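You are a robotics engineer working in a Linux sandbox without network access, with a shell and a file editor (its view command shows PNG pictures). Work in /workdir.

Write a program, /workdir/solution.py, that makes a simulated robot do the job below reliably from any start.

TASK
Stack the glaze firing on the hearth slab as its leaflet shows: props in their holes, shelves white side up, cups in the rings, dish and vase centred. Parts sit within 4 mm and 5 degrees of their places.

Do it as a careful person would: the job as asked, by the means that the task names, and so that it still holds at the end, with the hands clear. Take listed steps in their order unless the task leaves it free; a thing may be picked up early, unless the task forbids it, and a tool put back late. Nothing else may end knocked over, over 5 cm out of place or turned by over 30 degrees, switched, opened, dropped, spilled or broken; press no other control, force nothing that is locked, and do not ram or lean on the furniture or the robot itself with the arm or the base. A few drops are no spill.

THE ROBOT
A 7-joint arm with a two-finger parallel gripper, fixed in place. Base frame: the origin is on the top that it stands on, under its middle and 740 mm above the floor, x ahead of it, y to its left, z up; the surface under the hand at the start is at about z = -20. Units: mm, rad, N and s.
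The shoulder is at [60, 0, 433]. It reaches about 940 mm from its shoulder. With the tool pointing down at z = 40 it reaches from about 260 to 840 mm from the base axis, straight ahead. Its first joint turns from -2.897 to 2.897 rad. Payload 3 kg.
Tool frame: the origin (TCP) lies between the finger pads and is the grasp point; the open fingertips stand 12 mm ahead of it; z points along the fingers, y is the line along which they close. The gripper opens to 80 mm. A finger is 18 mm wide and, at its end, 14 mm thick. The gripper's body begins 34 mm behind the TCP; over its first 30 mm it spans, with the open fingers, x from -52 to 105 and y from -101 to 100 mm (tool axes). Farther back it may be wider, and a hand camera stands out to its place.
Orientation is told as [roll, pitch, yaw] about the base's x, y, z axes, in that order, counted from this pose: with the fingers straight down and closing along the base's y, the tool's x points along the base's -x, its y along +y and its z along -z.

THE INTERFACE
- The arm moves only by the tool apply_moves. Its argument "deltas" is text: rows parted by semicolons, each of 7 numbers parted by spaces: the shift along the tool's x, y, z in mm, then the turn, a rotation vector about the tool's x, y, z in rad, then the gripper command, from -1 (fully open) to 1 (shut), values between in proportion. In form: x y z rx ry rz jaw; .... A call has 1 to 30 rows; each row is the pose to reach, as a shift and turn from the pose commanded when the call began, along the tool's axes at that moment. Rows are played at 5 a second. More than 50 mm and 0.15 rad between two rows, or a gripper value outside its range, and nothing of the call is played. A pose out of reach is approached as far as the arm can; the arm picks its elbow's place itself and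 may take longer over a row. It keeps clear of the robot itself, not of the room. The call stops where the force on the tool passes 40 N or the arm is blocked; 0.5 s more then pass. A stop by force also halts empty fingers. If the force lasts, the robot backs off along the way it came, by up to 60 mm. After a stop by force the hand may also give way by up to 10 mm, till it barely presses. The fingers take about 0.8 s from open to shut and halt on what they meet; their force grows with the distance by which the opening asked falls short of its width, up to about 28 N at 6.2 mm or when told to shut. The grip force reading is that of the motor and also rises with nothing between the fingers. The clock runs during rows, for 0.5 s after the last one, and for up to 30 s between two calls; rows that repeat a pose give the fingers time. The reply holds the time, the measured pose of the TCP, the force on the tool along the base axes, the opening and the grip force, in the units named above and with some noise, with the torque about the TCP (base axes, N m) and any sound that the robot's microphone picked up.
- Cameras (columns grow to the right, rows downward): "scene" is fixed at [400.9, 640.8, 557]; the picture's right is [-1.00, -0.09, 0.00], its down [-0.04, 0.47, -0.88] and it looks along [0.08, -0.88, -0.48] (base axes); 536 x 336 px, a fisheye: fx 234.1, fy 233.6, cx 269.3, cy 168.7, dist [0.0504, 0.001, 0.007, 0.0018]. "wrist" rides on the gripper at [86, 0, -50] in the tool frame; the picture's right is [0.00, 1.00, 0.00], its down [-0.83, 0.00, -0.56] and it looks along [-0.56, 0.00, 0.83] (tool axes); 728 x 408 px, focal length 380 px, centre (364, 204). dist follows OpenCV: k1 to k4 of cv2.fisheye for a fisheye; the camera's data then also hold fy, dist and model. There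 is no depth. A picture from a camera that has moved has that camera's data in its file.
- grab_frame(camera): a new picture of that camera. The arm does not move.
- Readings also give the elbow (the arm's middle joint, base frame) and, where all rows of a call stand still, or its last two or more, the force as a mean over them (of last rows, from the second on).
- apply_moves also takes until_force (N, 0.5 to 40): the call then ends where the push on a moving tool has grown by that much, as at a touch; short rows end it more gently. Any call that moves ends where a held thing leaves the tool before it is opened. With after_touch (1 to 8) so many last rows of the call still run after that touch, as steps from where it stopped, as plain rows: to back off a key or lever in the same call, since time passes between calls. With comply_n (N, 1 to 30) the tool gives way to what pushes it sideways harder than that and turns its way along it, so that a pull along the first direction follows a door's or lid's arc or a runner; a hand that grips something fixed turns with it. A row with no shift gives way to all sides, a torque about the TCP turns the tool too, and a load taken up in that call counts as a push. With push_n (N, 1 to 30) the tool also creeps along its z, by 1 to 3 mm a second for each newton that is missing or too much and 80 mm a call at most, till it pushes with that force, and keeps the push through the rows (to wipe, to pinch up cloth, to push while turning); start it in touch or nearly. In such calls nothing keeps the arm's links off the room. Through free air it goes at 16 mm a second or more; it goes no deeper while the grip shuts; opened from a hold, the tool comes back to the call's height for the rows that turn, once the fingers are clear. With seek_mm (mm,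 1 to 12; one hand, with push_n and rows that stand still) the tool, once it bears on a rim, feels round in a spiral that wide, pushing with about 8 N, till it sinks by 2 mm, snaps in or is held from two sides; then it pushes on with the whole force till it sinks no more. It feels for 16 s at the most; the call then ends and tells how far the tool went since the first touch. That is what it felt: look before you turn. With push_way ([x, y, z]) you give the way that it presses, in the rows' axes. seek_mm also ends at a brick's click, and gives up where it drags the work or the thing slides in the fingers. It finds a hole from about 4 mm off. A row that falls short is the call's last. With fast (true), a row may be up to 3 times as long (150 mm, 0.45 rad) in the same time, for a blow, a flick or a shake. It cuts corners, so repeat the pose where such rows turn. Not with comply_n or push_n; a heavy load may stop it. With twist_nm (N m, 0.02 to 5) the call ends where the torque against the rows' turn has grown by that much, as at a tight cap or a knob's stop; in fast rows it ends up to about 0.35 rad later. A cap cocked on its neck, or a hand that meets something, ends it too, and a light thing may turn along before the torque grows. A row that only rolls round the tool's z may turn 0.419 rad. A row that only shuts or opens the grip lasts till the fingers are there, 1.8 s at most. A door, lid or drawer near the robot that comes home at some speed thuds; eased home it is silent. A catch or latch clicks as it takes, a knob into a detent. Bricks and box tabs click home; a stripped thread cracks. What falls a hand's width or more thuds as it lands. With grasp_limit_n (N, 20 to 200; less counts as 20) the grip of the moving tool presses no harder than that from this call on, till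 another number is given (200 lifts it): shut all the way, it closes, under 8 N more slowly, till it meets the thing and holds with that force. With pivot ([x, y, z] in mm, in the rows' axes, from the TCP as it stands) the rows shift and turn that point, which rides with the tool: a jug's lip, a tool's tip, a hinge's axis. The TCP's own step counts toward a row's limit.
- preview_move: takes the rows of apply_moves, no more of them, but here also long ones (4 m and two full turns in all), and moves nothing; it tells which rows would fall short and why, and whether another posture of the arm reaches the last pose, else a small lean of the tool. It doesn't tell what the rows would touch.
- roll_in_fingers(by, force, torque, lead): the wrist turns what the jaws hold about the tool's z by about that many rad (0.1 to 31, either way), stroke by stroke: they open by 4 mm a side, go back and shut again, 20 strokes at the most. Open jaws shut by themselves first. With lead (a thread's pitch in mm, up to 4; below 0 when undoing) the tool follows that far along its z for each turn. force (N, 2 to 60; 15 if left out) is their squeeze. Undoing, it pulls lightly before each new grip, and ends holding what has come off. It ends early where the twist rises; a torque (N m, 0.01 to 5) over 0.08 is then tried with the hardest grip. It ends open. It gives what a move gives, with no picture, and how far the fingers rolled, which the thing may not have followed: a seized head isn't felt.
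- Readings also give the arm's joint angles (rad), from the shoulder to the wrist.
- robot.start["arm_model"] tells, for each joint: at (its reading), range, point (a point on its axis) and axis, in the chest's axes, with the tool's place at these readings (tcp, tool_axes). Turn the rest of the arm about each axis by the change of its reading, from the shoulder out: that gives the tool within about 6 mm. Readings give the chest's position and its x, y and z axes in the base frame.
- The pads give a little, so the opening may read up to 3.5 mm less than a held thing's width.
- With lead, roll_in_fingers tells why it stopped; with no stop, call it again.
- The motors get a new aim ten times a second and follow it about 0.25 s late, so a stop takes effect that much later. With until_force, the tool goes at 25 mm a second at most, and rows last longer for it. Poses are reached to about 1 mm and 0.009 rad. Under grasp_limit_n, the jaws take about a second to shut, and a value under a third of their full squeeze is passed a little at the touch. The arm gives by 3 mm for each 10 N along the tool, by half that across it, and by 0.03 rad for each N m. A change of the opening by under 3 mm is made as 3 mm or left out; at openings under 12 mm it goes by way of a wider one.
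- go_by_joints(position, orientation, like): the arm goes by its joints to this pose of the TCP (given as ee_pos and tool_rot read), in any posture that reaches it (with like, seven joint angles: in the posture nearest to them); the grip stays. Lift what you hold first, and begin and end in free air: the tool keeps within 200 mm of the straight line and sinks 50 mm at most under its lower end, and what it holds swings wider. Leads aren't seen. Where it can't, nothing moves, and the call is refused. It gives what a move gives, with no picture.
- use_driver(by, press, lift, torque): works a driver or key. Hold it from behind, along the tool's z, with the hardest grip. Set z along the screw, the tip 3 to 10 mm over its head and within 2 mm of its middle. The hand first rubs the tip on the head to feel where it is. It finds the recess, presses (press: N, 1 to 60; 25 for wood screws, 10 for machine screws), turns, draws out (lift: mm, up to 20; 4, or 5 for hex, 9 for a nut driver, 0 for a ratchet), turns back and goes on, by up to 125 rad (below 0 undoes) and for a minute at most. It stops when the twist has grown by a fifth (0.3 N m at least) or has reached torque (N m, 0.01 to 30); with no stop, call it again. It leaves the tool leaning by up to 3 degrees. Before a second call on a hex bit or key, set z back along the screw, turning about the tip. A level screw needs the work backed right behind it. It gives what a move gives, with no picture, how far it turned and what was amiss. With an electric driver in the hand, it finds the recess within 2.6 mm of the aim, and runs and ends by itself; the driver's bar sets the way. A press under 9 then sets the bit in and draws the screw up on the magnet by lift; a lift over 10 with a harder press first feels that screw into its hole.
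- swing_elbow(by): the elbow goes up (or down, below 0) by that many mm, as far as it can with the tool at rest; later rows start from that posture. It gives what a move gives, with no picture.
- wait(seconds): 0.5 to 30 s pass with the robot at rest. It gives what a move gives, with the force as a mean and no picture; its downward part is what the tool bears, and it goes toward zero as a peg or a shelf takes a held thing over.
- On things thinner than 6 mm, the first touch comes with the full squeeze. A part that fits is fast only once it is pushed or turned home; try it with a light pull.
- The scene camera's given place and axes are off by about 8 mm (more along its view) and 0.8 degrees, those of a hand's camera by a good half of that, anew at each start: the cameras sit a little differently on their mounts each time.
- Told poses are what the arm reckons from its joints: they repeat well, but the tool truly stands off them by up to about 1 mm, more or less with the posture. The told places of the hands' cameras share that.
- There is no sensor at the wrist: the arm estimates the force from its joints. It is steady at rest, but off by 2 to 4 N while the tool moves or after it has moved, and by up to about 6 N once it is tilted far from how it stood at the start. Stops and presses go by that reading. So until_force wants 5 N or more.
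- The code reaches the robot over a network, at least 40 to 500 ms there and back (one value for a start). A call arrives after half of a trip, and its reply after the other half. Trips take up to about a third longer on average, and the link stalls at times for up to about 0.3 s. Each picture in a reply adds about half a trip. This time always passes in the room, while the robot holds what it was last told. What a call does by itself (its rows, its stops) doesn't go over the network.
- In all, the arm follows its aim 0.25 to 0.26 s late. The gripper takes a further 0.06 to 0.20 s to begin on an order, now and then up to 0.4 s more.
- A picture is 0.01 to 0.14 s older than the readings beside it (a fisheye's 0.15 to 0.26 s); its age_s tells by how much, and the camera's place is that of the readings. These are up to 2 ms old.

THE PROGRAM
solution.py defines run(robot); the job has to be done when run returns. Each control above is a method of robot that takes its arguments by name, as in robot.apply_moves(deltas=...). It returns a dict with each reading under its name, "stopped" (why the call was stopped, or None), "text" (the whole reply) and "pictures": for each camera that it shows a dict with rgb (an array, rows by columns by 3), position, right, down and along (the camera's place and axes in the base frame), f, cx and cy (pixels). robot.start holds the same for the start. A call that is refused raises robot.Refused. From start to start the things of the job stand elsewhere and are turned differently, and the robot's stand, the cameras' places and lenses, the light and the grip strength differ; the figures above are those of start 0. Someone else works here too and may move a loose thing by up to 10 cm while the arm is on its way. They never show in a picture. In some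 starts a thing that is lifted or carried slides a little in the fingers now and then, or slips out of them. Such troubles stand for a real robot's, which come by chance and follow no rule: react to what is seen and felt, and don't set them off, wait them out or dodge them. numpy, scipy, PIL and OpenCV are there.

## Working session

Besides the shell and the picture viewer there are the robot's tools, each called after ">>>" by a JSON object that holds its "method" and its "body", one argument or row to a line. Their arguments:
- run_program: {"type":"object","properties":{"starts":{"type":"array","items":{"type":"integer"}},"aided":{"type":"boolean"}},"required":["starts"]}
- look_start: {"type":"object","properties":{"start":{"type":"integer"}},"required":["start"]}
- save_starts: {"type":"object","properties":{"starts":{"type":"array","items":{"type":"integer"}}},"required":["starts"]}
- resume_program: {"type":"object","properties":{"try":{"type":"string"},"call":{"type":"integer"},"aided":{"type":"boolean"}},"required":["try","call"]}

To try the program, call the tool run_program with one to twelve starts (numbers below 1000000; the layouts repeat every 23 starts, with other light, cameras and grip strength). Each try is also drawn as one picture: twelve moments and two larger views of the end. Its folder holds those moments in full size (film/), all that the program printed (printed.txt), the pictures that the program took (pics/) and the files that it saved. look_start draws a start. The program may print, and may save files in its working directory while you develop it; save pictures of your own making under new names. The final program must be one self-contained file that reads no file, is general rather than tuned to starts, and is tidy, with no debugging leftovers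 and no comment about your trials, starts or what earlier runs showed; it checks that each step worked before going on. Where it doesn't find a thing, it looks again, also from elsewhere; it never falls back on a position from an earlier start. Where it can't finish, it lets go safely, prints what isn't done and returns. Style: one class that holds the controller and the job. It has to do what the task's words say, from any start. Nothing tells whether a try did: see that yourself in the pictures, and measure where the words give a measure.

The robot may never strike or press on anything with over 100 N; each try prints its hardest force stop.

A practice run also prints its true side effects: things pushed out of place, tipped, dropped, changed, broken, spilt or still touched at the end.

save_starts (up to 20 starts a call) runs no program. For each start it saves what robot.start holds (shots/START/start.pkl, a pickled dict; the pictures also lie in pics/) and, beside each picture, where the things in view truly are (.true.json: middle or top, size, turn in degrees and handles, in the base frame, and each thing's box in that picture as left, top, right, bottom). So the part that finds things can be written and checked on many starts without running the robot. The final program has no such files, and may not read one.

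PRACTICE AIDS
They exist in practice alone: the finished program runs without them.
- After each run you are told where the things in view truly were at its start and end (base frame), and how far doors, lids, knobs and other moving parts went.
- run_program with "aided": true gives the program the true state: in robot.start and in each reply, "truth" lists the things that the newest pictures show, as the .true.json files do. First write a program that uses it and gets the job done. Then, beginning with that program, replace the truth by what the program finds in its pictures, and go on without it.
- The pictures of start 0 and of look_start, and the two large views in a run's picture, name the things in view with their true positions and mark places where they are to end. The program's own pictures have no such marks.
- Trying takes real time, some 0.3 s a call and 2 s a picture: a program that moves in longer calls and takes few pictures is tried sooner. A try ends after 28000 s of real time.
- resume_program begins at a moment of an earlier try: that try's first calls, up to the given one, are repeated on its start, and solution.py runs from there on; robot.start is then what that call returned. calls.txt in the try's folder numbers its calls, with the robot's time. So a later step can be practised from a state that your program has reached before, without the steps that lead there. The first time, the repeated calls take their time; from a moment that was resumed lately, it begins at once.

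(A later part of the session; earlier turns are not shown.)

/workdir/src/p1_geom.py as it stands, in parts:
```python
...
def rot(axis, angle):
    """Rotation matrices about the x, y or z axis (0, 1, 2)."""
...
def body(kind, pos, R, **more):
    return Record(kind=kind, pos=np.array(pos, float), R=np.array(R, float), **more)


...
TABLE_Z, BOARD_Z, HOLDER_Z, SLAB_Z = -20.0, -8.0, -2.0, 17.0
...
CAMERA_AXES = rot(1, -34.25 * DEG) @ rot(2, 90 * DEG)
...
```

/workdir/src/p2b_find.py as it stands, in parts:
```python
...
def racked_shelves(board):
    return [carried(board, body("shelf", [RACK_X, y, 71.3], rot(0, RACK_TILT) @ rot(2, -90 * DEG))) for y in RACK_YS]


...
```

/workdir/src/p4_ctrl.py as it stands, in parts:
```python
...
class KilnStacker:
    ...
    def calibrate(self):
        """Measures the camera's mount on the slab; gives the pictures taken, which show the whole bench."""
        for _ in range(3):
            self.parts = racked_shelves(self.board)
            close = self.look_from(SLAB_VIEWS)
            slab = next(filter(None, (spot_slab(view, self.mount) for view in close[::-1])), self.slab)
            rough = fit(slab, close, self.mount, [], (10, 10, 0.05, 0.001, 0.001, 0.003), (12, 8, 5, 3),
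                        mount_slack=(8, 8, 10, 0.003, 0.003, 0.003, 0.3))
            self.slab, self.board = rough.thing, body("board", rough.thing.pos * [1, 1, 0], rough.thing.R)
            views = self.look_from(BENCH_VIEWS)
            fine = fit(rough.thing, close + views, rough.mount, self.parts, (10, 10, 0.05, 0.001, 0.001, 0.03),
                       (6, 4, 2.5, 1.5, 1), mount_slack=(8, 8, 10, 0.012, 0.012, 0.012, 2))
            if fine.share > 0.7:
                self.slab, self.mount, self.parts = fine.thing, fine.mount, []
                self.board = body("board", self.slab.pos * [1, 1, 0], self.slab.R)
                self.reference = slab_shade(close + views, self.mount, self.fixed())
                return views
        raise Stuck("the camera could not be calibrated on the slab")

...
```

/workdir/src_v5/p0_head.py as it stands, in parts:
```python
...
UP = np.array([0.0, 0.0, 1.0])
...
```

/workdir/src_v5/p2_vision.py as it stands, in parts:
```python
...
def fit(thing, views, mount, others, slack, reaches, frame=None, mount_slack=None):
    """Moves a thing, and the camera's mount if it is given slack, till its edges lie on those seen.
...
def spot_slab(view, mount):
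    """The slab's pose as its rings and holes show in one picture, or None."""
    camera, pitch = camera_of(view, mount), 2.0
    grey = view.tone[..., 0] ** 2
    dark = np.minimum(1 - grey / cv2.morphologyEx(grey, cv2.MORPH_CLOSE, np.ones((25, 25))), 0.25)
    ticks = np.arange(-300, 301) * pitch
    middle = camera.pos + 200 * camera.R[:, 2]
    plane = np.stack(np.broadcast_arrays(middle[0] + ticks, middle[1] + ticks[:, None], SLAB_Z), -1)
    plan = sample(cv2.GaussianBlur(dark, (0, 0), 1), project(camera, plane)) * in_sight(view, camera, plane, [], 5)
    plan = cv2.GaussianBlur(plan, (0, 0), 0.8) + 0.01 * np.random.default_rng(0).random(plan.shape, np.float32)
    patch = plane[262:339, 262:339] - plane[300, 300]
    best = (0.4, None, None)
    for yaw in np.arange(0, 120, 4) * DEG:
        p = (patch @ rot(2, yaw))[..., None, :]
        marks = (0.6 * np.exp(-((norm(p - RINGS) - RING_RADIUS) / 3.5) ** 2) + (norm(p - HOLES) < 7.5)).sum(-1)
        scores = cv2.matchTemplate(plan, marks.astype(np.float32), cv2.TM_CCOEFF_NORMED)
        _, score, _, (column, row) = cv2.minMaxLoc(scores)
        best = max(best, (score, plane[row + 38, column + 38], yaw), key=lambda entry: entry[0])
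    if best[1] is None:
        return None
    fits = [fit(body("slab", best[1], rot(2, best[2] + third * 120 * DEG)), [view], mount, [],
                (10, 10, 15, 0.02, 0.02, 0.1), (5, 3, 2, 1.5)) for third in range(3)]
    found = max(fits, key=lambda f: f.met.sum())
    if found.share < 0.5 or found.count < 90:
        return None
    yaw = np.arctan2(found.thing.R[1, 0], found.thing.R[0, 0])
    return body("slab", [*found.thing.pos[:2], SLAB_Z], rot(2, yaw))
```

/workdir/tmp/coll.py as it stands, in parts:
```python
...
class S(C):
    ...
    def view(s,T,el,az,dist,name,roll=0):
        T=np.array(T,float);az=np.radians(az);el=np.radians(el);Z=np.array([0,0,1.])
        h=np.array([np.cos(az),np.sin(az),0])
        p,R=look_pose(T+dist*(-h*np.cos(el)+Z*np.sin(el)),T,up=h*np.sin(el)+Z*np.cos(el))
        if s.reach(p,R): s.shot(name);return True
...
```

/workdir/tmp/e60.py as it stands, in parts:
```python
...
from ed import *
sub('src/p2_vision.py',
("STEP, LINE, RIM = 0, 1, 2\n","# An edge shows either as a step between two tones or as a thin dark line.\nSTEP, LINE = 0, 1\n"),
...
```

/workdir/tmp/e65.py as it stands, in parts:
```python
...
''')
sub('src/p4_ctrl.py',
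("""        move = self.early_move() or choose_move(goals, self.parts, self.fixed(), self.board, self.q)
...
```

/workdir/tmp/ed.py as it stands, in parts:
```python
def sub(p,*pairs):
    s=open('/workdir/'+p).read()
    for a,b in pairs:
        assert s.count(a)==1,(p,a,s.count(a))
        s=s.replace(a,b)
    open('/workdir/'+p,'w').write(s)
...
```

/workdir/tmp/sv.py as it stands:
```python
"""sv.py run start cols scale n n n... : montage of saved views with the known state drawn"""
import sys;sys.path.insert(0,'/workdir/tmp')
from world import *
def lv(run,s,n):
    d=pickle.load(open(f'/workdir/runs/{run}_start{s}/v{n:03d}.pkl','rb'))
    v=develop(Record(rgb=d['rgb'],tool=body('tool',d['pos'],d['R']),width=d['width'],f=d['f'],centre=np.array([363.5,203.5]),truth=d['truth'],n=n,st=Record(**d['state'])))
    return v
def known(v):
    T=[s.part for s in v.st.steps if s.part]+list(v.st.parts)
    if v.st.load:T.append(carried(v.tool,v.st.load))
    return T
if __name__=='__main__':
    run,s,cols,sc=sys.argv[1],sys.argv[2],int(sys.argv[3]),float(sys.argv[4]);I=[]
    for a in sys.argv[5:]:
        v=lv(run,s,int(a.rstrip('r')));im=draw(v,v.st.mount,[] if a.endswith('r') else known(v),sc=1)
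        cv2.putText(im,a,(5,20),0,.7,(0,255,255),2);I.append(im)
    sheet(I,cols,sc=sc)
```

View /workdir/tmp/m1.png

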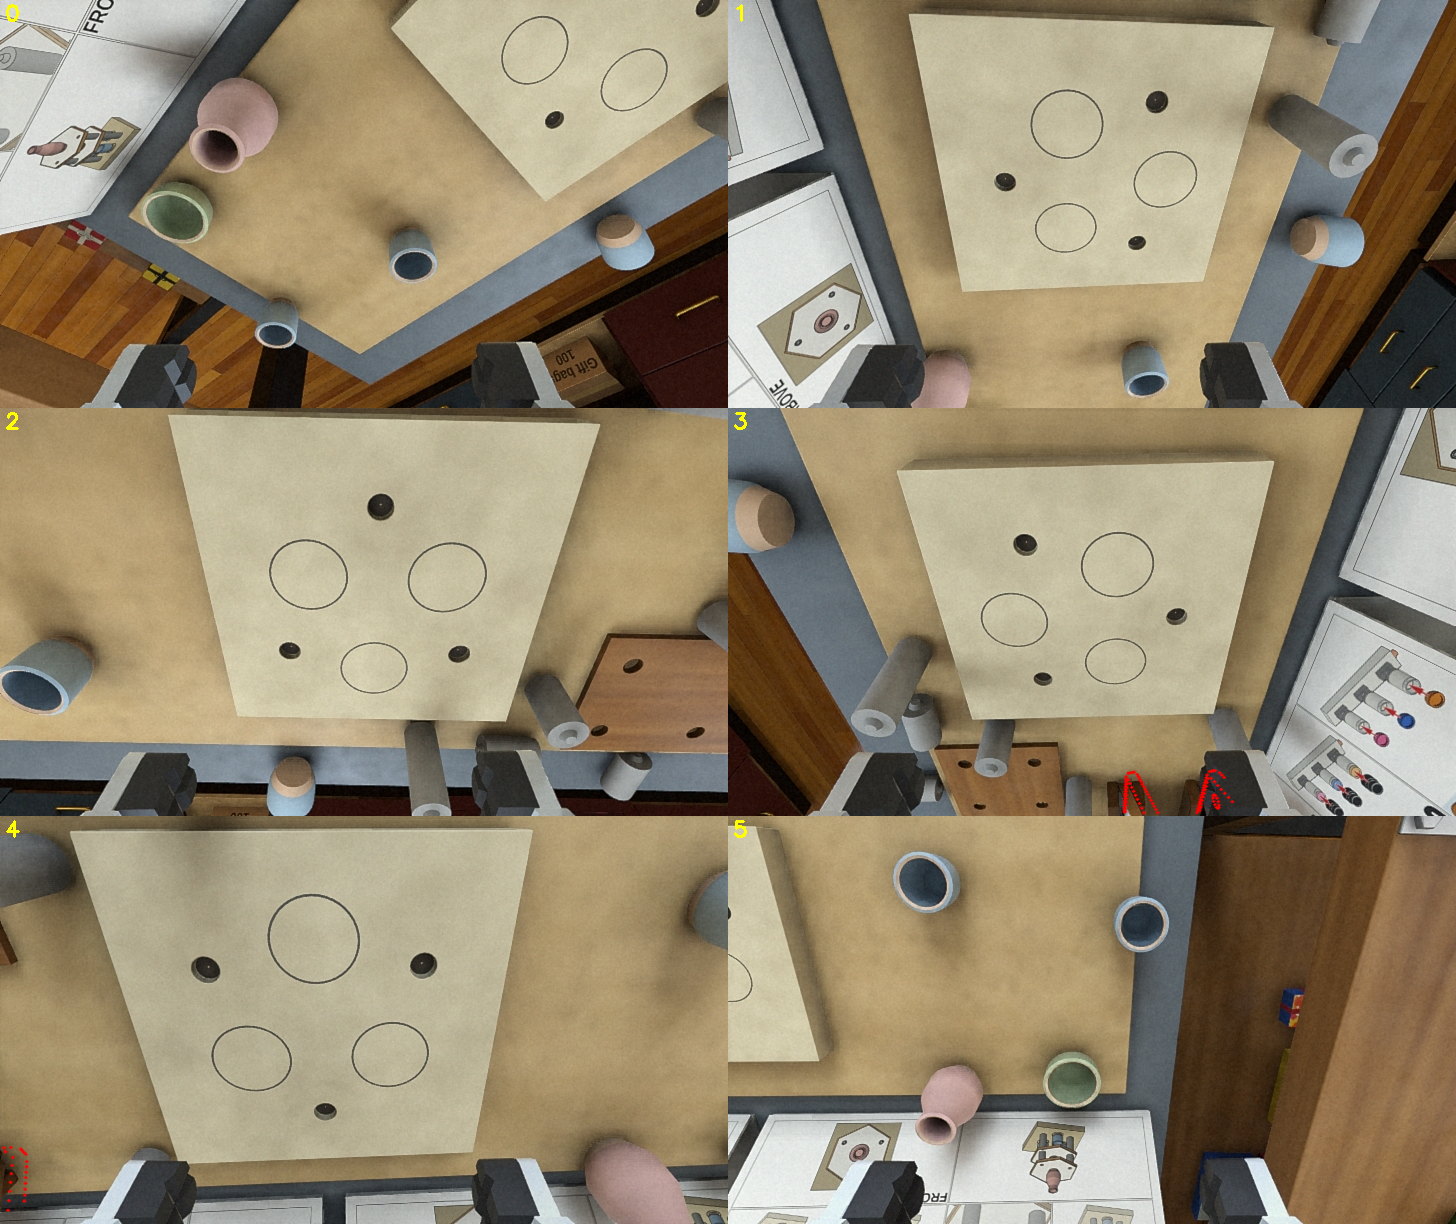

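```bash
cd /workdir; export OMP_NUM_THREADS=1; cat tmp/world.py; cat > tmp/t80.py <<'E'
import sys;sys.path.insert(0,'/workdir/tmp')
from sv import *
run,s=sys.argv[1],sys.argv[2]
V=[lv(run,s,n) for n in range(int(sys.argv[3]),int(sys.argv[3])+18)]
st=V[0].st; close=V[:4];views=V[4:]
print(st.slab.pos,st.mount)
mount=np.zeros(7)
for v in close:
    f=spot_slab(v,mount);print(v.n,f and (f.pos,np.degrees(np.arctan2(f.R[1,0],f.R[0,0]))),v.grain,v.rgb.mean())
slab=next(filter(None,(spot_slab(view,mount) for view in close[::-1])),st.slab)
rough=fit(slab,close,mount,[],(10,10,0.05,0.001,0.001,0.003),(12,8,5,3),mount_slack=(8,8,10,0.003,0.003,0.003,0.3))
print(rough.thing.pos,rough.mount,rough.share,rough.count)
board=body("board",rough.thing.pos*[1,1,0],rough.thing.R)
fine=fit(rough.thing,close+views,rough.mount,racked_shelves(board),(10,10,0.05,0.001,0.001,0.03),(6,4,2.5,1.5,1),mount_slack=(8,8,10,0.012,0.012,0.012,2))
print(fine.thing.pos,fine.mount,fine.share,fine.count)
i=0
for e in fine.edges:
    print(e.view.n,len(e.points),'%.2f %.2f'%(e.weight.mean(),fine.met[i:i+len(e.points)].mean()),'%.3f'%e.view.grain);i+=len(e.points)
E
python3 tmp/t80.py 027 112 1
```

```text
import sys,json,time,pickle,glob;sys.path.insert(0,'/workdir/tmp')
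import os
exec(''.join(open('/workdir/src/'+f).read() for f in('p0_head.py','p1_geom.py','p2_vision.py','p2b_find.py','p3_plan.py') if os.path.exists('/workdir/src/'+f)))
np.set_printoptions(precision=2,suppress=True,linewidth=170)
from lay import things
def kind_of(t):
    n=t['name']
    if n=='kiln shelf': return 'shelf'
    if 'prop' in n: return n.split()[0]
    if 'glazed' in n: return n.split()[-1]
def part_of(t,board=None):
    k=kind_of(t);a=np.radians(t['yaw']-90);tl=np.radians(t['tilt'])
    R=frame_along(heading(a)*np.sin(tl)+UP*np.cos(tl))
    if k=='shelf': R=board.R@rot(0,80*DEG)@rot(2,-90*DEG)
    return body(k,t['centre'],R)
def layout(s):
    T=things(s);sh=np.array(sorted([t['centre'] for t in T if t['name']=='kiln shelf'])[0])
    Rb=rot(2,135*DEG);c=sh-Rb@[285,133,0];c[2]=0
    c=Rb@(np.round(Rb.T@c/10)*10)
    board=body('f',c,Rb);slab=body('slab',c+[0,0,17],Rb)
    P=[]
    for t in T:
        if kind_of(t) and kind_of(t)!='shelf':
            p=part_of(t,board)
            if not any(norm(p.pos-o.pos)<3 for o in P):P.append(p)
    P+=[carried(board,body('shelf',[285,y,71.3],rot(0,80*DEG)@rot(2,-90*DEG))) for y in RACK_YS]
    return board,slab,P
def goals(slab):
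    G=[('tall',h+35*UP) for h in HOLES]+[('cup',h+20*UP) for h in RINGS]+[('shelf',75*UP)]+[('short',h+102.5*UP) for h in HOLES]+[('dish',95*UP),('shelf',130*UP),('vase',176*UP)]
    return [carried(slab,body(k,p,np.eye(3))) for k,p in G]
def start_view(s):
    st=pickle.load(open(f'/workdir/shots/{s}/start.pkl','rb'));w=st['pictures']['wrist']
    return develop(Record(rgb=w['rgb'],tool=body('tool',st['ee_pos'],told_tool(w).R),width=80,f=w['f'],centre=np.array([363.5,203.5])))
def load_view(f):
    d=pickle.load(open(f,'rb'))
    return develop(Record(rgb=d['rgb'],tool=body('tool',d['pos'],d['R']),width=d['width'],f=380.4,centre=np.array([363.5,203.5]),truth=d.get('truth'),name=f))
def survey_views(s):
    return [load_view(f) for f in sorted(glob.glob(f'/workdir/runs/01[234]_start{s}/v*.pkl'))][-14:]
def draw(view,mount,things=(),res=None,sc=1):
    im=cv2.resize(view.rgb[...,::-1].copy(),None,fx=sc,fy=sc,interpolation=cv2.INTER_CUBIC);c=camera_of(view,mount)
    dot=lambda p,col:cv2.circle(im,tuple(np.clip((p+.5)*sc*8-4,-1e5,1e5).astype(int).tolist()),8,col,-1,cv2.LINE_AA,3)
    for t in things:
        P=to_world(t,outline(t,c)[0])
        for p in project(c,P[in_sight(view,c,P,[o for o in things if o is not t])]):dot(p,(0,0,255))
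    if res:
        for e in res.edges:
            if e.view is view:
                for p,w in zip(e.pixels,e.weight): dot(p,(0,255,0) if w>.5 else (255,0,0))
    return im
def sheet(I,cols,out='/workdir/tmp/m1.png',sc=1):
    I=[cv2.resize(i,None,fx=sc,fy=sc,interpolation=cv2.INTER_AREA) for i in I]
    while len(I)%cols:I.append(I[0]*0)
    cv2.imwrite(out,np.vstack([np.hstack(I[i:i+cols]) for i in range(0,len(I),cols)]))
DEBUG=False

def next_move(*a): return choose_move(*a) or make_room(*a)
[476.6  386.67  17.  ] [0. 0. 0. 0. 0. 0. 0.]
1 (array([468.77, 382.7 ,  17.  ]), np.float64(135.23282834652343)) 0.09575948 135.4745407778496
2 (array([480.49, 397.19,  17.  ]), np.float64(135.25399783650593)) 0.08655173 142.5488310708899
3 (array([465.81, 409.94,  17.  ]), np.float64(135.25014581079927)) 0.09567571 133.3339011886806
4 (array([453.49, 395.12,  17.  ]), np.float64(135.24495118223413)) 0.08566823 141.35859504058033
[461.12 396.16  17.  ] [ 6.28  4.67 -3.97  0.    0.    0.   -0.02] 0.36331788 704
[462.37 396.26  17.  ] [ 7.38  5.54 -2.81 -0.    0.    0.01 -1.01] 0.57108825 2249
1 178 0.25 0.22 0.096
2 168 0.09 0.03 0.087
3 182 0.29 0.24 0.096
4 178 0.98 0.96 0.086
5 35 1.00 1.00 0.104
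6 182 0.99 0.99 0.092
7 182 0.99 0.99 0.089
8 82 0.99 0.99 0.107
10 16 0.88 0.88 0.112
11 132 1.00 1.00 0.107
12 146 0.99 0.99 0.102
13 161 0.99 0.99 0.101
14 74 1.00 1.00 0.105
15 92 0.12 0.07 0.110
16 182 0.10 0.05 0.101
17 182 0.13 0.03 0.103
18 77 0.09 0.03 0.117
```

```bash
cd /workdir; export OMP_NUM_THREADS=1; cp -r src src_v6; python3 - <<'E'
import sys; sys.path.insert(0,'tmp')
from ed import sub
open('src/p2_vision.py','a').write('''

def rough_calibration(slab, views, mount):
    """The fit of the slab and the camera's mount, begun at the shift that makes the single pictures agree."""
    spotted = [(view, spot_slab(view, mount)) for view in views]
    spotted = [(view, found) for view, found in spotted if found]
    if len(spotted) > 2:
        system = np.vstack([np.c_[-view.tool.R[:2], np.eye(2)] for view, _ in spotted] + [0.2 * np.eye(3, 5)])
        places = np.concatenate([found.pos[:2] for _, found in spotted] + [np.zeros(3)])
        shift, middle = np.split(np.linalg.lstsq(system, places, rcond=None)[0], [3])
        slab, mount = body("slab", [*middle, SLAB_Z], spotted[-1][1].R), mount + np.pad(shift, (0, 4))
    return fit(slab, views, mount, [], (10, 10, 0.05, 0.001, 0.001, 0.003), (12, 8, 5, 3),
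               mount_slack=(8, 8, 10, 0.003, 0.003, 0.003, 0.3))
''')
sub('src/p4_ctrl.py',('''            slab = next(filter(None, (spot_slab(view, self.mount) for view in close[::-1])), self.slab)
            rough = fit(slab, close, self.mount, [], (10, 10, 0.05, 0.001, 0.001, 0.003), (12, 8, 5, 3),
                        mount_slack=(8, 8, 10, 0.003, 0.003, 0.003, 0.3))
''','''            rough = rough_calibration(self.slab, close, self.mount)
'''))
E
cat > tmp/t81.py <<'E'
import sys;sys.path.insert(0,'/workdir/tmp')
from sv import *
import re
rnd=np.random.default_rng(int(sys.argv[1]))
for d in sorted(sum([glob.glob(f'/workdir/runs/{r}_start*') for r in sys.argv[2:]],[])):
    run,s=re.findall(r'(\d+)_start(\d+)',d)[0]
    if not os.path.exists(d+'/v025.pkl'):continue
    n=0
    while lv(run,s,n).st.board is None:n+=1
    V=[lv(run,s,k) for k in range(n,n+18)]
    st=V[0].st; close=V[:4];views=V[4:];out=[]
    for extra in (0,1):
        m0=np.zeros(7)
        if extra: m0[:6]=np.r_[rnd.normal(0,7,3),rnd.normal(0,0.012,3)]
        rough=rough_calibration(st.slab,close,m0)
        board=body("board",rough.thing.pos*[1,1,0],rough.thing.R)
        fine=fit(rough.thing,close+views,rough.mount,racked_shelves(board),(10,10,0.05,0.001,0.001,0.03),(6,4,2.5,1.5,1),mount_slack=(8,8,10,0.012,0.012,0.012,2))
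        out.append((rough,fine))
    (r,f),(r2,f2)=out
    print(run,s,'%.2f %.2f'%(r.share,f.share),f.mount[:3],np.degrees(f.mount[3:6]),'%.1f'%f.mount[6],'| %.2f %.2f'%(r2.share,f2.share),m0[:3],'d',f2.thing.pos-f.thing.pos,f2.mount[:3]-f.mount[:3],flush=True)
E
(python3 tmp/t81.py 0 027 023 > tmp/o1.txt &  python3 tmp/t81.py 1 020 019 018 > tmp/o2.txt; wait); cat tmp/o1.txt tmp/o2.txt
```

```text
023 100 0.99 1.00 [  8.71   0.16 -10.26] [ 0.04 -0.46  0.01] 1.0 | 0.75 0.74 [ 0.88 -0.92  4.48] d [-0.01 -0.   -0.01] [-0.33  0.02  0.73]
023 104 1.00 0.99 [-4.22  2.8   7.13] [-0.39 -0.52  0.09] 1.2 | 1.00 0.99 [ 9.13  6.63 -4.93] d [-0. -0. -0.] [0. 0. 0.]
023 105 1.00 1.00 [5.31 0.3  1.01] [ 0.06  0.29 -0.58] 0.1 | 1.00 1.00 [-16.28  -1.53  -8.72] d [-0. -0.  0.] [ 0.  0. -0.]
023 106 1.00 0.99 [-0.97  2.03  2.58] [-0.11 -0.45  0.22] -0.1 | 1.00 0.99 [ 2.88  7.3  -0.9 ] d [-0. -0. -0.] [-0.  0. -0.]
023 72 1.00 0.99 [ 8.57 -2.69 -3.8 ] [ 0.03 -0.08 -0.3 ] 0.4 | 1.00 0.99 [ 6.32  0.66 -5.2 ] d [-0. -0. -0.] [0. 0. 0.]
023 73 1.00 0.99 [-1.56 -1.68 -8.17] [ 0.17 -0.25 -0.4 ] 0.4 | 1.00 0.99 [-7.07 -1.46 -1.11] d [-0. -0. -0.] [-0. -0.  0.]
023 75 1.00 1.00 [-0.88  2.51 -5.96] [-0.13  0.18  0.15] 0.6 | 0.99 1.00 [-4.58 -0.91  5.49] d [-0.  0. -0.] [-0.01  0.    0.  ]
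023 78 1.00 1.00 [ 7.05  2.32 -5.41] [-0.2   0.09 -0.09] 0.3 | 0.97 1.00 [9.42 5.47 1.85] d [-0. -0.  0.] [-0.   -0.    0.01]
023 80 1.00 0.99 [-4.37  6.18  2.84] [-0.18 -0.02 -0.3 ] 0.4 | 1.00 0.99 [12.61  9.21  2.5 ] d [-0. -0.  0.] [-0.  0.  0.]
023 92 1.00 0.98 [ 0.3  -1.18 -2.01] [-0.12 -0.22  0.22] -0.4 | 1.00 0.98 [-9.02  2.77  3.01] d [-0.  0. -0.] [ 0.  0. -0.]
023 96 1.00 1.00 [-0.22  1.79  4.16] [-0.18 -0.11  0.28] -0.0 | 1.00 1.00 [-3.06 -8.19 12.18] d [-0. -0.  0.] [ 0. -0. -0.]
023 97 1.00 0.99 [-1.57  0.79 -4.32] [ 0.6   0.23 -0.19] 0.6 | 0.83 0.99 [11.08  9.24  4.43] d [ 0. -0.  0.] [ 0.03 -0.01 -0.03]
027 108 1.00 1.00 [-4.31 -2.36  3.92] [0.03 0.55 0.67] -0.0 | 1.00 1.00 [ 7.03 -4.33 12.75] d [ 0.  0. -0.] [0. 0. 0.]
027 109 1.00 0.98 [ 2.83 -0.93  1.32] [-0.38 -0.31 -0.18] 0.8 | 1.00 0.98 [ 0.34 14.02  1.32] d [-0.  0.  0.] [ 0.01  0.   -0.01]
027 111 1.00 0.99 [ 4.88  1.98 -4.58] [-0.02 -0.29 -0.06] 1.1 | 0.99 0.99 [-8.94  4.41  4.07] d [ 0.  0. -0.] [-0.01  0.    0.01]
027 112 1.00 0.99 [10.64  8.78 -3.5 ] [0.01 0.05 0.31] 0.7 | 0.99 0.99 [-2.01 11.02 -3.03] d [-0. -0.  0.] [-0.  0.  0.]
027 113 1.00 1.00 [ 4.1  -1.16 -0.73] [-0.74  0.37 -0.18] 0.4 | 1.00 1.00 [ 1.13 -4.1  -9.39] d [-0.  0.  0.] [-0. -0.  0.]
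027 114 1.00 1.00 [ 6.87 -3.06 -8.85] [-0.46  0.38 -0.  ] 0.6 | 0.98 1.00 [-1.15 -7.52  6.11] d [-0. -0. -0.] [ 0.01  0.   -0.01]
027 75 1.00 0.99 [-0.68  2.48 -5.94] [-0.14  0.19  0.15] 0.6 | 1.00 0.99 [-15.75   2.7   -4.07] d [ 0.  0. -0.] [-0.  0. -0.]
018 41 1.00 1.00 [-1.06  1.33  2.55] [ 0.09 -0.08  0.2 ] 0.8 | 1.00 1.00 [2.42 5.75 2.31] d [-0. -0.  0.] [ 0. -0. -0.]
019 48 1.00 1.00 [ 1.82 -4.68 -5.71] [-0.44  0.29  0.23] 1.1 | 1.00 1.00 [-3.76  4.07  2.55] d [ 0.  0. -0.] [-0.  0.  0.]
019 57 1.00 0.99 [-4.71 -2.31  3.03] [0.09 0.11 0.43] 0.3 | 1.00 0.99 [-5.16 -1.14 -3.37] d [-0. -0. -0.] [-0.  0.  0.]
020 48 1.00 0.99 [ 2.04 -4.68 -5.53] [-0.49  0.28  0.24] 1.0 | 1.00 0.99 [-5.47 -1.8   0.06] d [-0.  0.  0.] [ 0. -0. -0.]
020 61 1.00 0.99 [-3.51  0.95  7.89] [ 0.32 -0.32  0.27] 1.0 | 1.00 0.99 [-18.98 -13.22  -1.22] d [ 0. -0.  0.] [ 0. -0. -0.]
020 62 0.99 0.98 [-0.86 -3.78 -4.85] [ 0.16  0.7  -0.08] 1.4 | 0.98 0.98 [14.82 -7.78 -2.64] d [-0.  0.  0.] [-0.01 -0.   -0.  ]
020 63 1.00 1.00 [-4.34 -0.91  2.13] [0.67 0.16 0.03] 0.5 | 0.99 1.00 [ -3.6  -11.54   1.17] d [-0. -0.  0.] [-0.    0.    0.01]
020 64 1.00 1.00 [ 7.48 -3.27 -5.69] [ 0.02 -0.46 -0.14] 1.2 | 1.00 1.00 [-0.5  -6.61 -0.69] d [-0.  0.  0.] [-0. -0. -0.]
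020 65 1.00 1.00 [ 2.47 -1.2  -2.17] [-0.05 -0.71  0.03] -0.3 | 1.00 1.00 [4.16 6.24 2.25] d [-0.  0.  0.] [ 0. -0. -0.]
020 66 0.99 0.99 [ 6.69  1.52 -9.37] [-0.32 -0.05 -0.16] 0.7 | 0.98 0.99 [ 6.15 -7.5   6.4 ] d [-0. -0. -0.] [0. 0. 0.]
020 67 1.00 1.00 [-1.11  0.12  0.68] [-0.13 -0.12 -0.73] -0.1 | 1.00 1.00 [ 0.38  1.91 -6.88] d [-0. -0.  0.] [ 0. -0.  0.]
020 68 1.00 0.99 [ 2.88  1.78 -5.76] [-0.28  0.2   0.33] 0.9 | 1.00 0.99 [  1.65   5.32 -11.54] d [ 0. -0.  0.] [ 0.   -0.   -0.01]
020 70 1.00 1.00 [ 0.16  0.52 -1.05] [ 0.3  -0.07  0.25] 1.5 | 0.99 1.00 [-5.68  5.27  1.77] d [ 0. -0.  0.] [-0. -0. -0.]
020 76 1.00 0.99 [-1.74  4.44 -2.13] [ 0.37 -0.52  0.51] -0.1 | 0.99 0.99 [-0.77 -3.12  5.43] d [ 0. -0. -0.] [-0.  0. -0.]
020 79 0.99 0.99 [ 1.2  -2.33  6.55] [ 0.42 -0.06  0.18] -0.7 | 0.99 0.99 [ 6.19  4.76 -4.48] d [0. 0. 0.] [-0. -0. -0.]
```

```bash
cd /workdir; export OMP_NUM_THREADS=1; python3 - <<'E'
import sys; sys.path.insert(0,'tmp')
from ed import sub
sub('src/p2_vision.py',('''    return body("slab", [*found.thing.pos[:2], SLAB_Z], rot(2, yaw))
''','''    return body("slab", [*found.thing.pos[:2], SLAB_Z], rot(2, yaw), seen_at=found.thing.pos)
'''),('''        system = np.vstack([np.c_[-view.tool.R[:2], np.eye(2)] for view, _ in spotted] + [0.2 * np.eye(3, 5)])
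        places = np.concatenate([found.pos[:2] for _, found in spotted] + [np.zeros(3)])
''','''        system = np.vstack([np.c_[-view.tool.R, np.eye(3, 2)] for view, _ in spotted])
        places = np.concatenate([found.seen_at - SLAB_Z * UP for _, found in spotted])
'''))
sub('src/p4_ctrl.py',('''        for _ in range(3):
            self.parts = racked_shelves(self.board)
''','''        for enough in (0.9, 0.8, 0.7):
            self.parts = racked_shelves(self.board)
'''),('''            if fine.share > 0.7:
                self.slab, self.mount, self.parts = fine.thing, fine.mount, []
''','''            if fine.share > 0.5:
                self.mount = fine.mount
            if fine.share > enough:
                self.slab, self.parts = fine.thing, []
'''))
E
(python3 tmp/t81.py 0 027 023 > tmp/o1.txt &  python3 tmp/t81.py 1 020 019 018 > tmp/o2.txt; wait); cat tmp/o1.txt tmp/o2.txt | cut -c1-125
sed -i 's/rnd.normal(0,7,3),rnd.normal(0,0.012,3)/rnd.normal(0,10,3),rnd.normal(0,0.015,3)/' tmp/t81.py
(python3 tmp/t81.py 2 027 023 > tmp/o1.txt &  python3 tmp/t81.py 3 020 019 018 > tmp/o2.txt; wait); cat tmp/o1.txt tmp/o2.txt | cut -d'|' -f2
```

```text
023 100 0.99 1.00 [  8.71   0.16 -10.26] [ 0.04 -0.46  0.01] 1.0 | 0.75 0.74 [ 0.88 -0.92  4.48] d [-0.01 -0.   -0.01] [-0.33
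023 104 1.00 0.99 [-4.22  2.8   7.13] [-0.39 -0.52  0.09] 1.2 | 1.00 0.99 [ 9.13  6.63 -4.93] d [-0. -0. -0.] [0. 0. 0.]
023 105 1.00 1.00 [5.31 0.3  1.01] [ 0.06  0.29 -0.58] 0.1 | 1.00 1.00 [-16.28  -1.53  -8.72] d [-0. -0. -0.] [ 0.  0. -0.]
023 106 1.00 0.99 [-0.97  2.03  2.58] [-0.11 -0.45  0.22] -0.1 | 1.00 0.99 [ 2.88  7.3  -0.9 ] d [-0. -0. -0.] [-0.  0. -0.]
023 72 1.00 0.99 [ 8.57 -2.69 -3.8 ] [ 0.03 -0.08 -0.3 ] 0.4 | 1.00 0.99 [ 6.32  0.66 -5.2 ] d [-0. -0. -0.] [0. 0. 0.]
023 73 1.00 0.99 [-1.56 -1.68 -8.17] [ 0.17 -0.25 -0.4 ] 0.4 | 1.00 0.99 [-7.07 -1.46 -1.11] d [-0. -0. -0.] [-0. -0. -0.]
023 75 1.00 1.00 [-0.88  2.51 -5.96] [-0.13  0.18  0.15] 0.6 | 0.99 1.00 [-4.58 -0.91  5.49] d [-0. -0. -0.] [-0.01  0.    0.
023 78 1.00 1.00 [ 7.05  2.32 -5.41] [-0.2   0.09 -0.09] 0.3 | 0.97 1.00 [9.42 5.47 1.85] d [-0. -0.  0.] [-0.   -0.    0.01]
023 80 1.00 0.99 [-4.37  6.18  2.84] [-0.18 -0.02 -0.3 ] 0.4 | 1.00 0.99 [12.61  9.21  2.5 ] d [-0. -0.  0.] [-0.  0.  0.]
023 92 1.00 0.98 [ 0.3  -1.17 -2.01] [-0.12 -0.22  0.22] -0.4 | 1.00 0.98 [-9.02  2.77  3.01] d [-0.  0. -0.] [ 0.    0.   -0
023 96 1.00 1.00 [-0.22  1.79  4.16] [-0.18 -0.11  0.28] -0.0 | 1.00 1.00 [-3.06 -8.19 12.18] d [-0. -0.  0.] [ 0. -0. -0.]
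023 97 1.00 0.99 [-1.57  0.79 -4.32] [ 0.6   0.23 -0.19] 0.6 | 0.83 0.99 [11.08  9.24  4.43] d [ 0. -0.  0.] [ 0.03 -0.01 -0.
027 108 1.00 1.00 [-4.31 -2.36  3.92] [0.03 0.55 0.67] -0.0 | 1.00 1.00 [ 7.03 -4.33 12.75] d [ 0.  0. -0.] [0. 0. 0.]
027 109 1.00 0.98 [ 2.83 -0.93  1.32] [-0.38 -0.31 -0.18] 0.8 | 1.00 0.98 [ 0.34 14.02  1.32] d [-0.  0.  0.] [ 0.01  0.   -0
027 111 1.00 0.99 [ 4.88  1.98 -4.58] [-0.02 -0.29 -0.06] 1.1 | 0.99 0.99 [-8.94  4.41  4.07] d [ 0.  0. -0.] [-0.01  0.    0
027 112 1.00 0.99 [10.64  8.78 -3.5 ] [0.01 0.05 0.31] 0.7 | 0.99 0.99 [-2.01 11.02 -3.03] d [-0. -0.  0.] [-0.  0.  0.]
027 113 1.00 1.00 [ 4.1  -1.16 -0.73] [-0.74  0.37 -0.18] 0.4 | 1.00 1.00 [ 1.13 -4.1  -9.39] d [ 0. -0.  0.] [-0. -0.  0.]
027 114 1.00 1.00 [ 6.87 -3.06 -8.85] [-0.46  0.38 -0.  ] 0.6 | 0.98 1.00 [-1.15 -7.52  6.11] d [-0. -0. -0.] [ 0.01  0.   -0
027 75 1.00 0.99 [-0.68  2.48 -5.94] [-0.14  0.19  0.15] 0.6 | 1.00 0.99 [-15.75   2.7   -4.07] d [ 0.  0. -0.] [ 0.  0. -0.]
018 41 1.00 1.00 [-1.06  1.33  2.55] [ 0.09 -0.08  0.2 ] 0.8 | 1.00 1.00 [2.42 5.75 2.31] d [-0. -0.  0.] [ 0. -0. -0.]
019 48 1.00 1.00 [ 1.82 -4.68 -5.71] [-0.44  0.29  0.23] 1.1 | 1.00 1.00 [-3.76  4.07  2.55] d [-0.  0. -0.] [-0.  0.  0.]
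019 57 1.00 0.99 [-4.71 -2.31  3.03] [0.09 0.11 0.43] 0.3 | 1.00 0.99 [-5.16 -1.14 -3.37] d [-0. -0. -0.] [-0.  0.  0.]
020 48 1.00 0.99 [ 2.04 -4.68 -5.53] [-0.49  0.28  0.24] 1.0 | 1.00 0.99 [-5.47 -1.8   0.06] d [-0.  0.  0.] [ 0.   -0.   -0.
020 61 1.00 0.99 [-3.51  0.95  7.89] [ 0.32 -0.32  0.27] 1.0 | 1.00 0.99 [-18.98 -13.22  -1.22] d [ 0. -0.  0.] [ 0. -0. -0.]
020 62 0.99 0.98 [-0.86 -3.78 -4.85] [ 0.16  0.7  -0.08] 1.4 | 0.98 0.98 [14.82 -7.78 -2.64] d [-0. -0.  0.] [-0.01 -0.   -0.
020 63 1.00 1.00 [-4.34 -0.91  2.13] [0.67 0.16 0.03] 0.5 | 0.99 1.00 [ -3.6  -11.54   1.17] d [-0. -0.  0.] [-0.    0.    0.
020 64 1.00 1.00 [ 7.48 -3.27 -5.69] [ 0.02 -0.46 -0.14] 1.2 | 1.00 1.00 [-0.5  -6.61 -0.69] d [-0.  0.  0.] [-0. -0. -0.]
020 65 1.00 1.00 [ 2.47 -1.2  -2.17] [-0.05 -0.71  0.03] -0.3 | 1.00 1.00 [4.16 6.24 2.25] d [-0.  0.  0.] [ 0. -0. -0.]
020 66 0.99 0.99 [ 6.69  1.52 -9.37] [-0.32 -0.05 -0.16] 0.7 | 0.98 0.99 [ 6.15 -7.5   6.4 ] d [-0. -0. -0.] [-0.  0.  0.]
020 67 1.00 1.00 [-1.11  0.12  0.68] [-0.13 -0.12 -0.73] -0.1 | 1.00 1.00 [ 0.38  1.91 -6.88] d [-0. -0.  0.] [ 0. -0.  0.]
020 68 1.00 0.99 [ 2.88  1.78 -5.76] [-0.28  0.2   0.33] 0.9 | 1.00 0.99 [  1.65   5.32 -11.54] d [ 0. -0.  0.] [ 0. -0. -0.]
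020 70 1.00 1.00 [ 0.16  0.52 -1.05] [ 0.3  -0.07  0.25] 1.5 | 0.99 1.00 [-5.68  5.27  1.77] d [ 0. -0.  0.] [-0. -0. -0.]
020 76 1.00 0.99 [-1.74  4.44 -2.13] [ 0.37 -0.52  0.51] -0.1 | 0.99 0.99 [-0.77 -3.12  5.43] d [ 0. -0. -0.] [-0.  0. -0.]
020 79 0.99 0.99 [ 1.2  -2.33  6.55] [ 0.42 -0.06  0.18] -0.7 | 0.99 0.99 [ 6.19  4.76 -4.48] d [0. 0. 0.] [-0. -0. -0.]
 0.45 1.00 [ 1.89 -5.23 -4.13] d [-0. -0. -0.] [ 0.01 -0.01  0.02]
 1.00 0.99 [-3.25  7.74  2.81] d [-0. -0.  0.] [ 0. -0. -0.]
 1.00 1.00 [-3.29 -7.92  4.55] d [-0.  0.  0.] [-0. -0.  0.]
 1.00 0.99 [ 1.27 -8.92  8.41] d [-0. -0.  0.] [-0.  0.  0.]
 0.87 0.99 [-10.11   7.83  20.57] d [-0. -0. -0.] [0. 0. 0.]
 0.11 0.09 [ 8.41  1.29 10.78] d [ 0.13 -0.42  0.01] [12.06  7.11 13.18]
 1.00 1.00 [ -1.7    8.68 -11.3 ] d [-0. -0. -0.] [-0. -0.  0.]
 0.98 1.00 [ -7.64 -10.79  -5.63] d [ 0.  0. -0.] [-0.  0. -0.]
 0.97 0.99 [-18.73  11.29  10.35] d [-0. -0.  0.] [-0.  0.  0.]
 0.12 0.11 [ 0.88 10.   23.75] d [-0.56  1.16  0.01] [-4.75 13.73 30.02]
 1.00 1.00 [ 6.48 -1.97 -1.79] d [-0. -0.  0.] [ 0.   -0.   -0.01]
 1.00 0.99 [-15.3  -24.34  11.99] d [ 0. -0.  0.] [ 0.   -0.   -0.01]
 0.99 1.00 [-7.42  4.78 -0.77] d [-0. -0. -0.] [0.   0.   0.01]
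 1.00 0.98 [ 3.54  4.16 -2.77] d [-0. -0.  0.] [ 0.01 -0.   -0.01]
 1.00 0.99 [-7.59 -1.34 -9.06] d [-0. -0.  0.] [-0. -0. -0.]
 0.99 0.99 [14.29 -6.68  1.53] d [-0.  0.  0.] [0. 0. 0.]
 0.99 1.00 [-4.35 -7.03 -6.78] d [-0. -0. -0.] [ 0.  0. -0.]
 0.10 0.07 [4.01 9.08 6.47] d [ 0.34 -0.73  0.01] [-13.34  10.71  20.5 ]
 0.97 0.99 [ 18.72 -10.47   9.68] d [-0. -0.  0.] [ 0.01 -0.   -0.  ]
 1.00 1.00 [ 20.41 -25.56   4.18] d [-0. -0.  0.] [-0.  0.  0.]
 0.47 1.00 [-20.2   -2.32  -8.65] d [-0.  0.  0.] [-0.03  0.01 -0.03]
 1.00 0.99 [ -2.81  -6.68 -10.55] d [-0. -0.  0.] [ 0. -0. -0.]
 0.94 0.99 [ 9.58 -2.    0.24] d [-0.  0.  0.] [ 0.   -0.   -0.02]
 1.00 0.99 [-1.83  5.41 19.35] d [ 0. -0. -0.] [ 0. -0. -0.]
 0.99 0.98 [-8.86 -2.92  8.83] d [0. 0. 0.] [-0.  0.  0.]
 0.83 1.00 [-28.28  10.21  -9.6 ] d [-0. -0.  0.] [0.01 0.   0.  ]
 0.95 1.00 [ -4.45 -10.76   0.26] d [ 0. -0.  0.] [ 0.01 -0.01 -0.02]
 1.00 1.00 [ 1.94 11.12 -2.06] d [0. 0. 0.] [ 0. -0. -0.]
 0.91 0.99 [-2.15 -7.83  2.29] d [-0. -0.  0.] [ 0.02  0.   -0.01]
 0.94 1.00 [-16.39   0.61  -9.64] d [-0.  0. -0.] [ 0.01  0.01 -0.01]
 1.00 0.99 [  7.1   11.56 -21.58] d [-0. -0.  0.] [-0.    0.    0.01]
 0.95 1.00 [ 15.91 -11.91   3.55] d [-0. -0.  0.] [ 0.01 -0.01 -0.  ]
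 0.09 0.10 [ -3.72 -17.18  16.82] d [-2.19 -1.62  0.01] [ -4.02 -20.51  30.63]
 0.92 0.99 [ 3.49 -6.39 -8.  ] d [-0. -0.  0.] [ 0. -0.  0.]
```

```bash
cd /workdir; export OMP_NUM_THREADS=1; cat > tmp/t82.py <<'E'
import sys;sys.path.insert(0,'/workdir/tmp')
from sv import *
for run,s in (('023','100'),('023','73'),('027','114')):
    n=0
    while lv(run,s,n).st.board is None:n+=1
    V=[lv(run,s,k) for k in range(n,n+4)];m=lv(run,s,n+20).st.mount
    for dz in (-25,-20,-15,-10,0,10,15,20,25):
        m0=m+np.r_[CAMERA_AXES[:,2]*dz,0,0,0,0]
        t=time.time();F=[spot_slab(v,m0) for v in V]
        print(s,dz,[f and np.round(f.seen_at).tolist() for f in F],[f and round(np.degrees(np.arctan2(f.R[1,0],f.R[0,0]))) for f in F],'%.1fs'%(time.time()-t))
E
python3 tmp/t82.py
```

```text
100 -25 [[454.0, 404.0, 38.0], [456.0, 387.0, 38.0], [475.0, 386.0, 38.0], None] [135, 135, 135, None] 9.7s
100 -20 [[456.0, 402.0, 34.0], [458.0, 389.0, 34.0], [473.0, 388.0, 34.0], [471.0, 404.0, 35.0]] [135, 135, 135, 135] 5.0s
100 -15 [[458.0, 401.0, 30.0], [460.0, 391.0, 30.0], [471.0, 390.0, 29.0], [470.0, 402.0, 30.0]] [135, 135, 135, 135] 5.0s
100 -10 [[461.0, 399.0, 25.0], [461.0, 392.0, 25.0], [469.0, 392.0, 25.0], [468.0, 400.0, 26.0]] [135, 135, 135, 135] 4.2s
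100 0 [[465.0, 396.0, 17.0], [465.0, 396.0, 17.0], [465.0, 396.0, 17.0], [465.0, 396.0, 17.0]] [135, 135, 135, 135] 4.2s
100 10 [[470.0, 393.0, 9.0], [469.0, 400.0, 9.0], [461.0, 400.0, 9.0], [462.0, 393.0, 8.0]] [135, 135, 135, 135] 5.2s
100 15 [[472.0, 392.0, 5.0], [471.0, 402.0, 4.0], [459.0, 402.0, 5.0], [461.0, 391.0, 4.0]] [135, 135, 135, 15] 8.6s
100 20 [[475.0, 390.0, 0.0], [473.0, 404.0, 0.0], [457.0, 404.0, 1.0], None] [135, 135, 135, None] 8.0s
100 25 [None, None, None, None] [None, None, None, None] 4.1s
73 -25 [[527.0, 333.0, 38.0], [529.0, 316.0, 38.0], [548.0, 315.0, 37.0], None] [135, 135, 135, None] 3.9s
73 -20 [[529.0, 331.0, 34.0], [531.0, 318.0, 34.0], [546.0, 317.0, 33.0], [544.0, 332.0, 35.0]] [135, 135, 135, 135] 4.4s
73 -15 [[531.0, 330.0, 30.0], [533.0, 320.0, 29.0], [544.0, 319.0, 29.0], [543.0, 330.0, 30.0]] [135, 135, 135, 135] 3.9s
73 -10 [[534.0, 328.0, 26.0], [535.0, 322.0, 25.0], [542.0, 321.0, 25.0], [541.0, 329.0, 26.0]] [135, 135, 135, 135] 4.2s
73 0 [[538.0, 325.0, 17.0], [538.0, 325.0, 17.0], [538.0, 325.0, 17.0], [538.0, 325.0, 17.0]] [135, 135, 135, 135] 8.3s
73 10 [[543.0, 322.0, 9.0], [542.0, 329.0, 8.0], [534.0, 329.0, 9.0], [535.0, 321.0, 8.0]] [135, 135, 135, 135] 7.2s
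73 15 [[545.0, 320.0, 5.0], [544.0, 331.0, 4.0], [532.0, 331.0, 5.0], [534.0, 320.0, 4.0]] [135, 135, 135, 135] 3.5s
73 20 [[547.0, 319.0, 1.0], [546.0, 333.0, -0.0], None, [532.0, 318.0, -0.0]] [15, 135, None, -105] 3.4s
73 25 [None, None, None, None] [None, None, None, None] 3.9s
114 -25 [[560.0, 298.0, 38.0], [563.0, 281.0, 38.0], [582.0, 281.0, 38.0], [581.0, 301.0, 38.0]] [135, 135, 135, 135] 4.2s
114 -20 [[563.0, 296.0, 34.0], [565.0, 283.0, 34.0], [580.0, 283.0, 33.0], [579.0, 299.0, 34.0]] [135, 135, 135, 135] 5.7s
114 -15 [[565.0, 295.0, 29.0], [567.0, 285.0, 29.0], [578.0, 285.0, 29.0], [577.0, 297.0, 30.0]] [135, 135, 135, 135] 9.7s
114 -10 [[567.0, 293.0, 25.0], [569.0, 287.0, 25.0], [576.0, 287.0, 25.0], [576.0, 295.0, 25.0]] [135, 135, 135, 135] 5.9s
114 0 [[572.0, 290.0, 17.0], [572.0, 291.0, 17.0], [572.0, 291.0, 17.0], [572.0, 291.0, 17.0]] [135, 135, 135, 135] 4.3s
114 10 [[577.0, 287.0, 9.0], [576.0, 295.0, 8.0], [568.0, 295.0, 9.0], [569.0, 287.0, 8.0]] [135, 135, 135, 135] 4.3s
114 15 [[579.0, 286.0, 5.0], [578.0, 297.0, 4.0], [566.0, 297.0, 5.0], [567.0, 285.0, 4.0]] [135, 135, 135, 135] 4.3s
114 20 [None, None, None, [566.0, 283.0, -0.0]] [None, None, None, 135] 4.2s
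114 25 [None, None, None, None] [None, None, None, None] 7.3s
```

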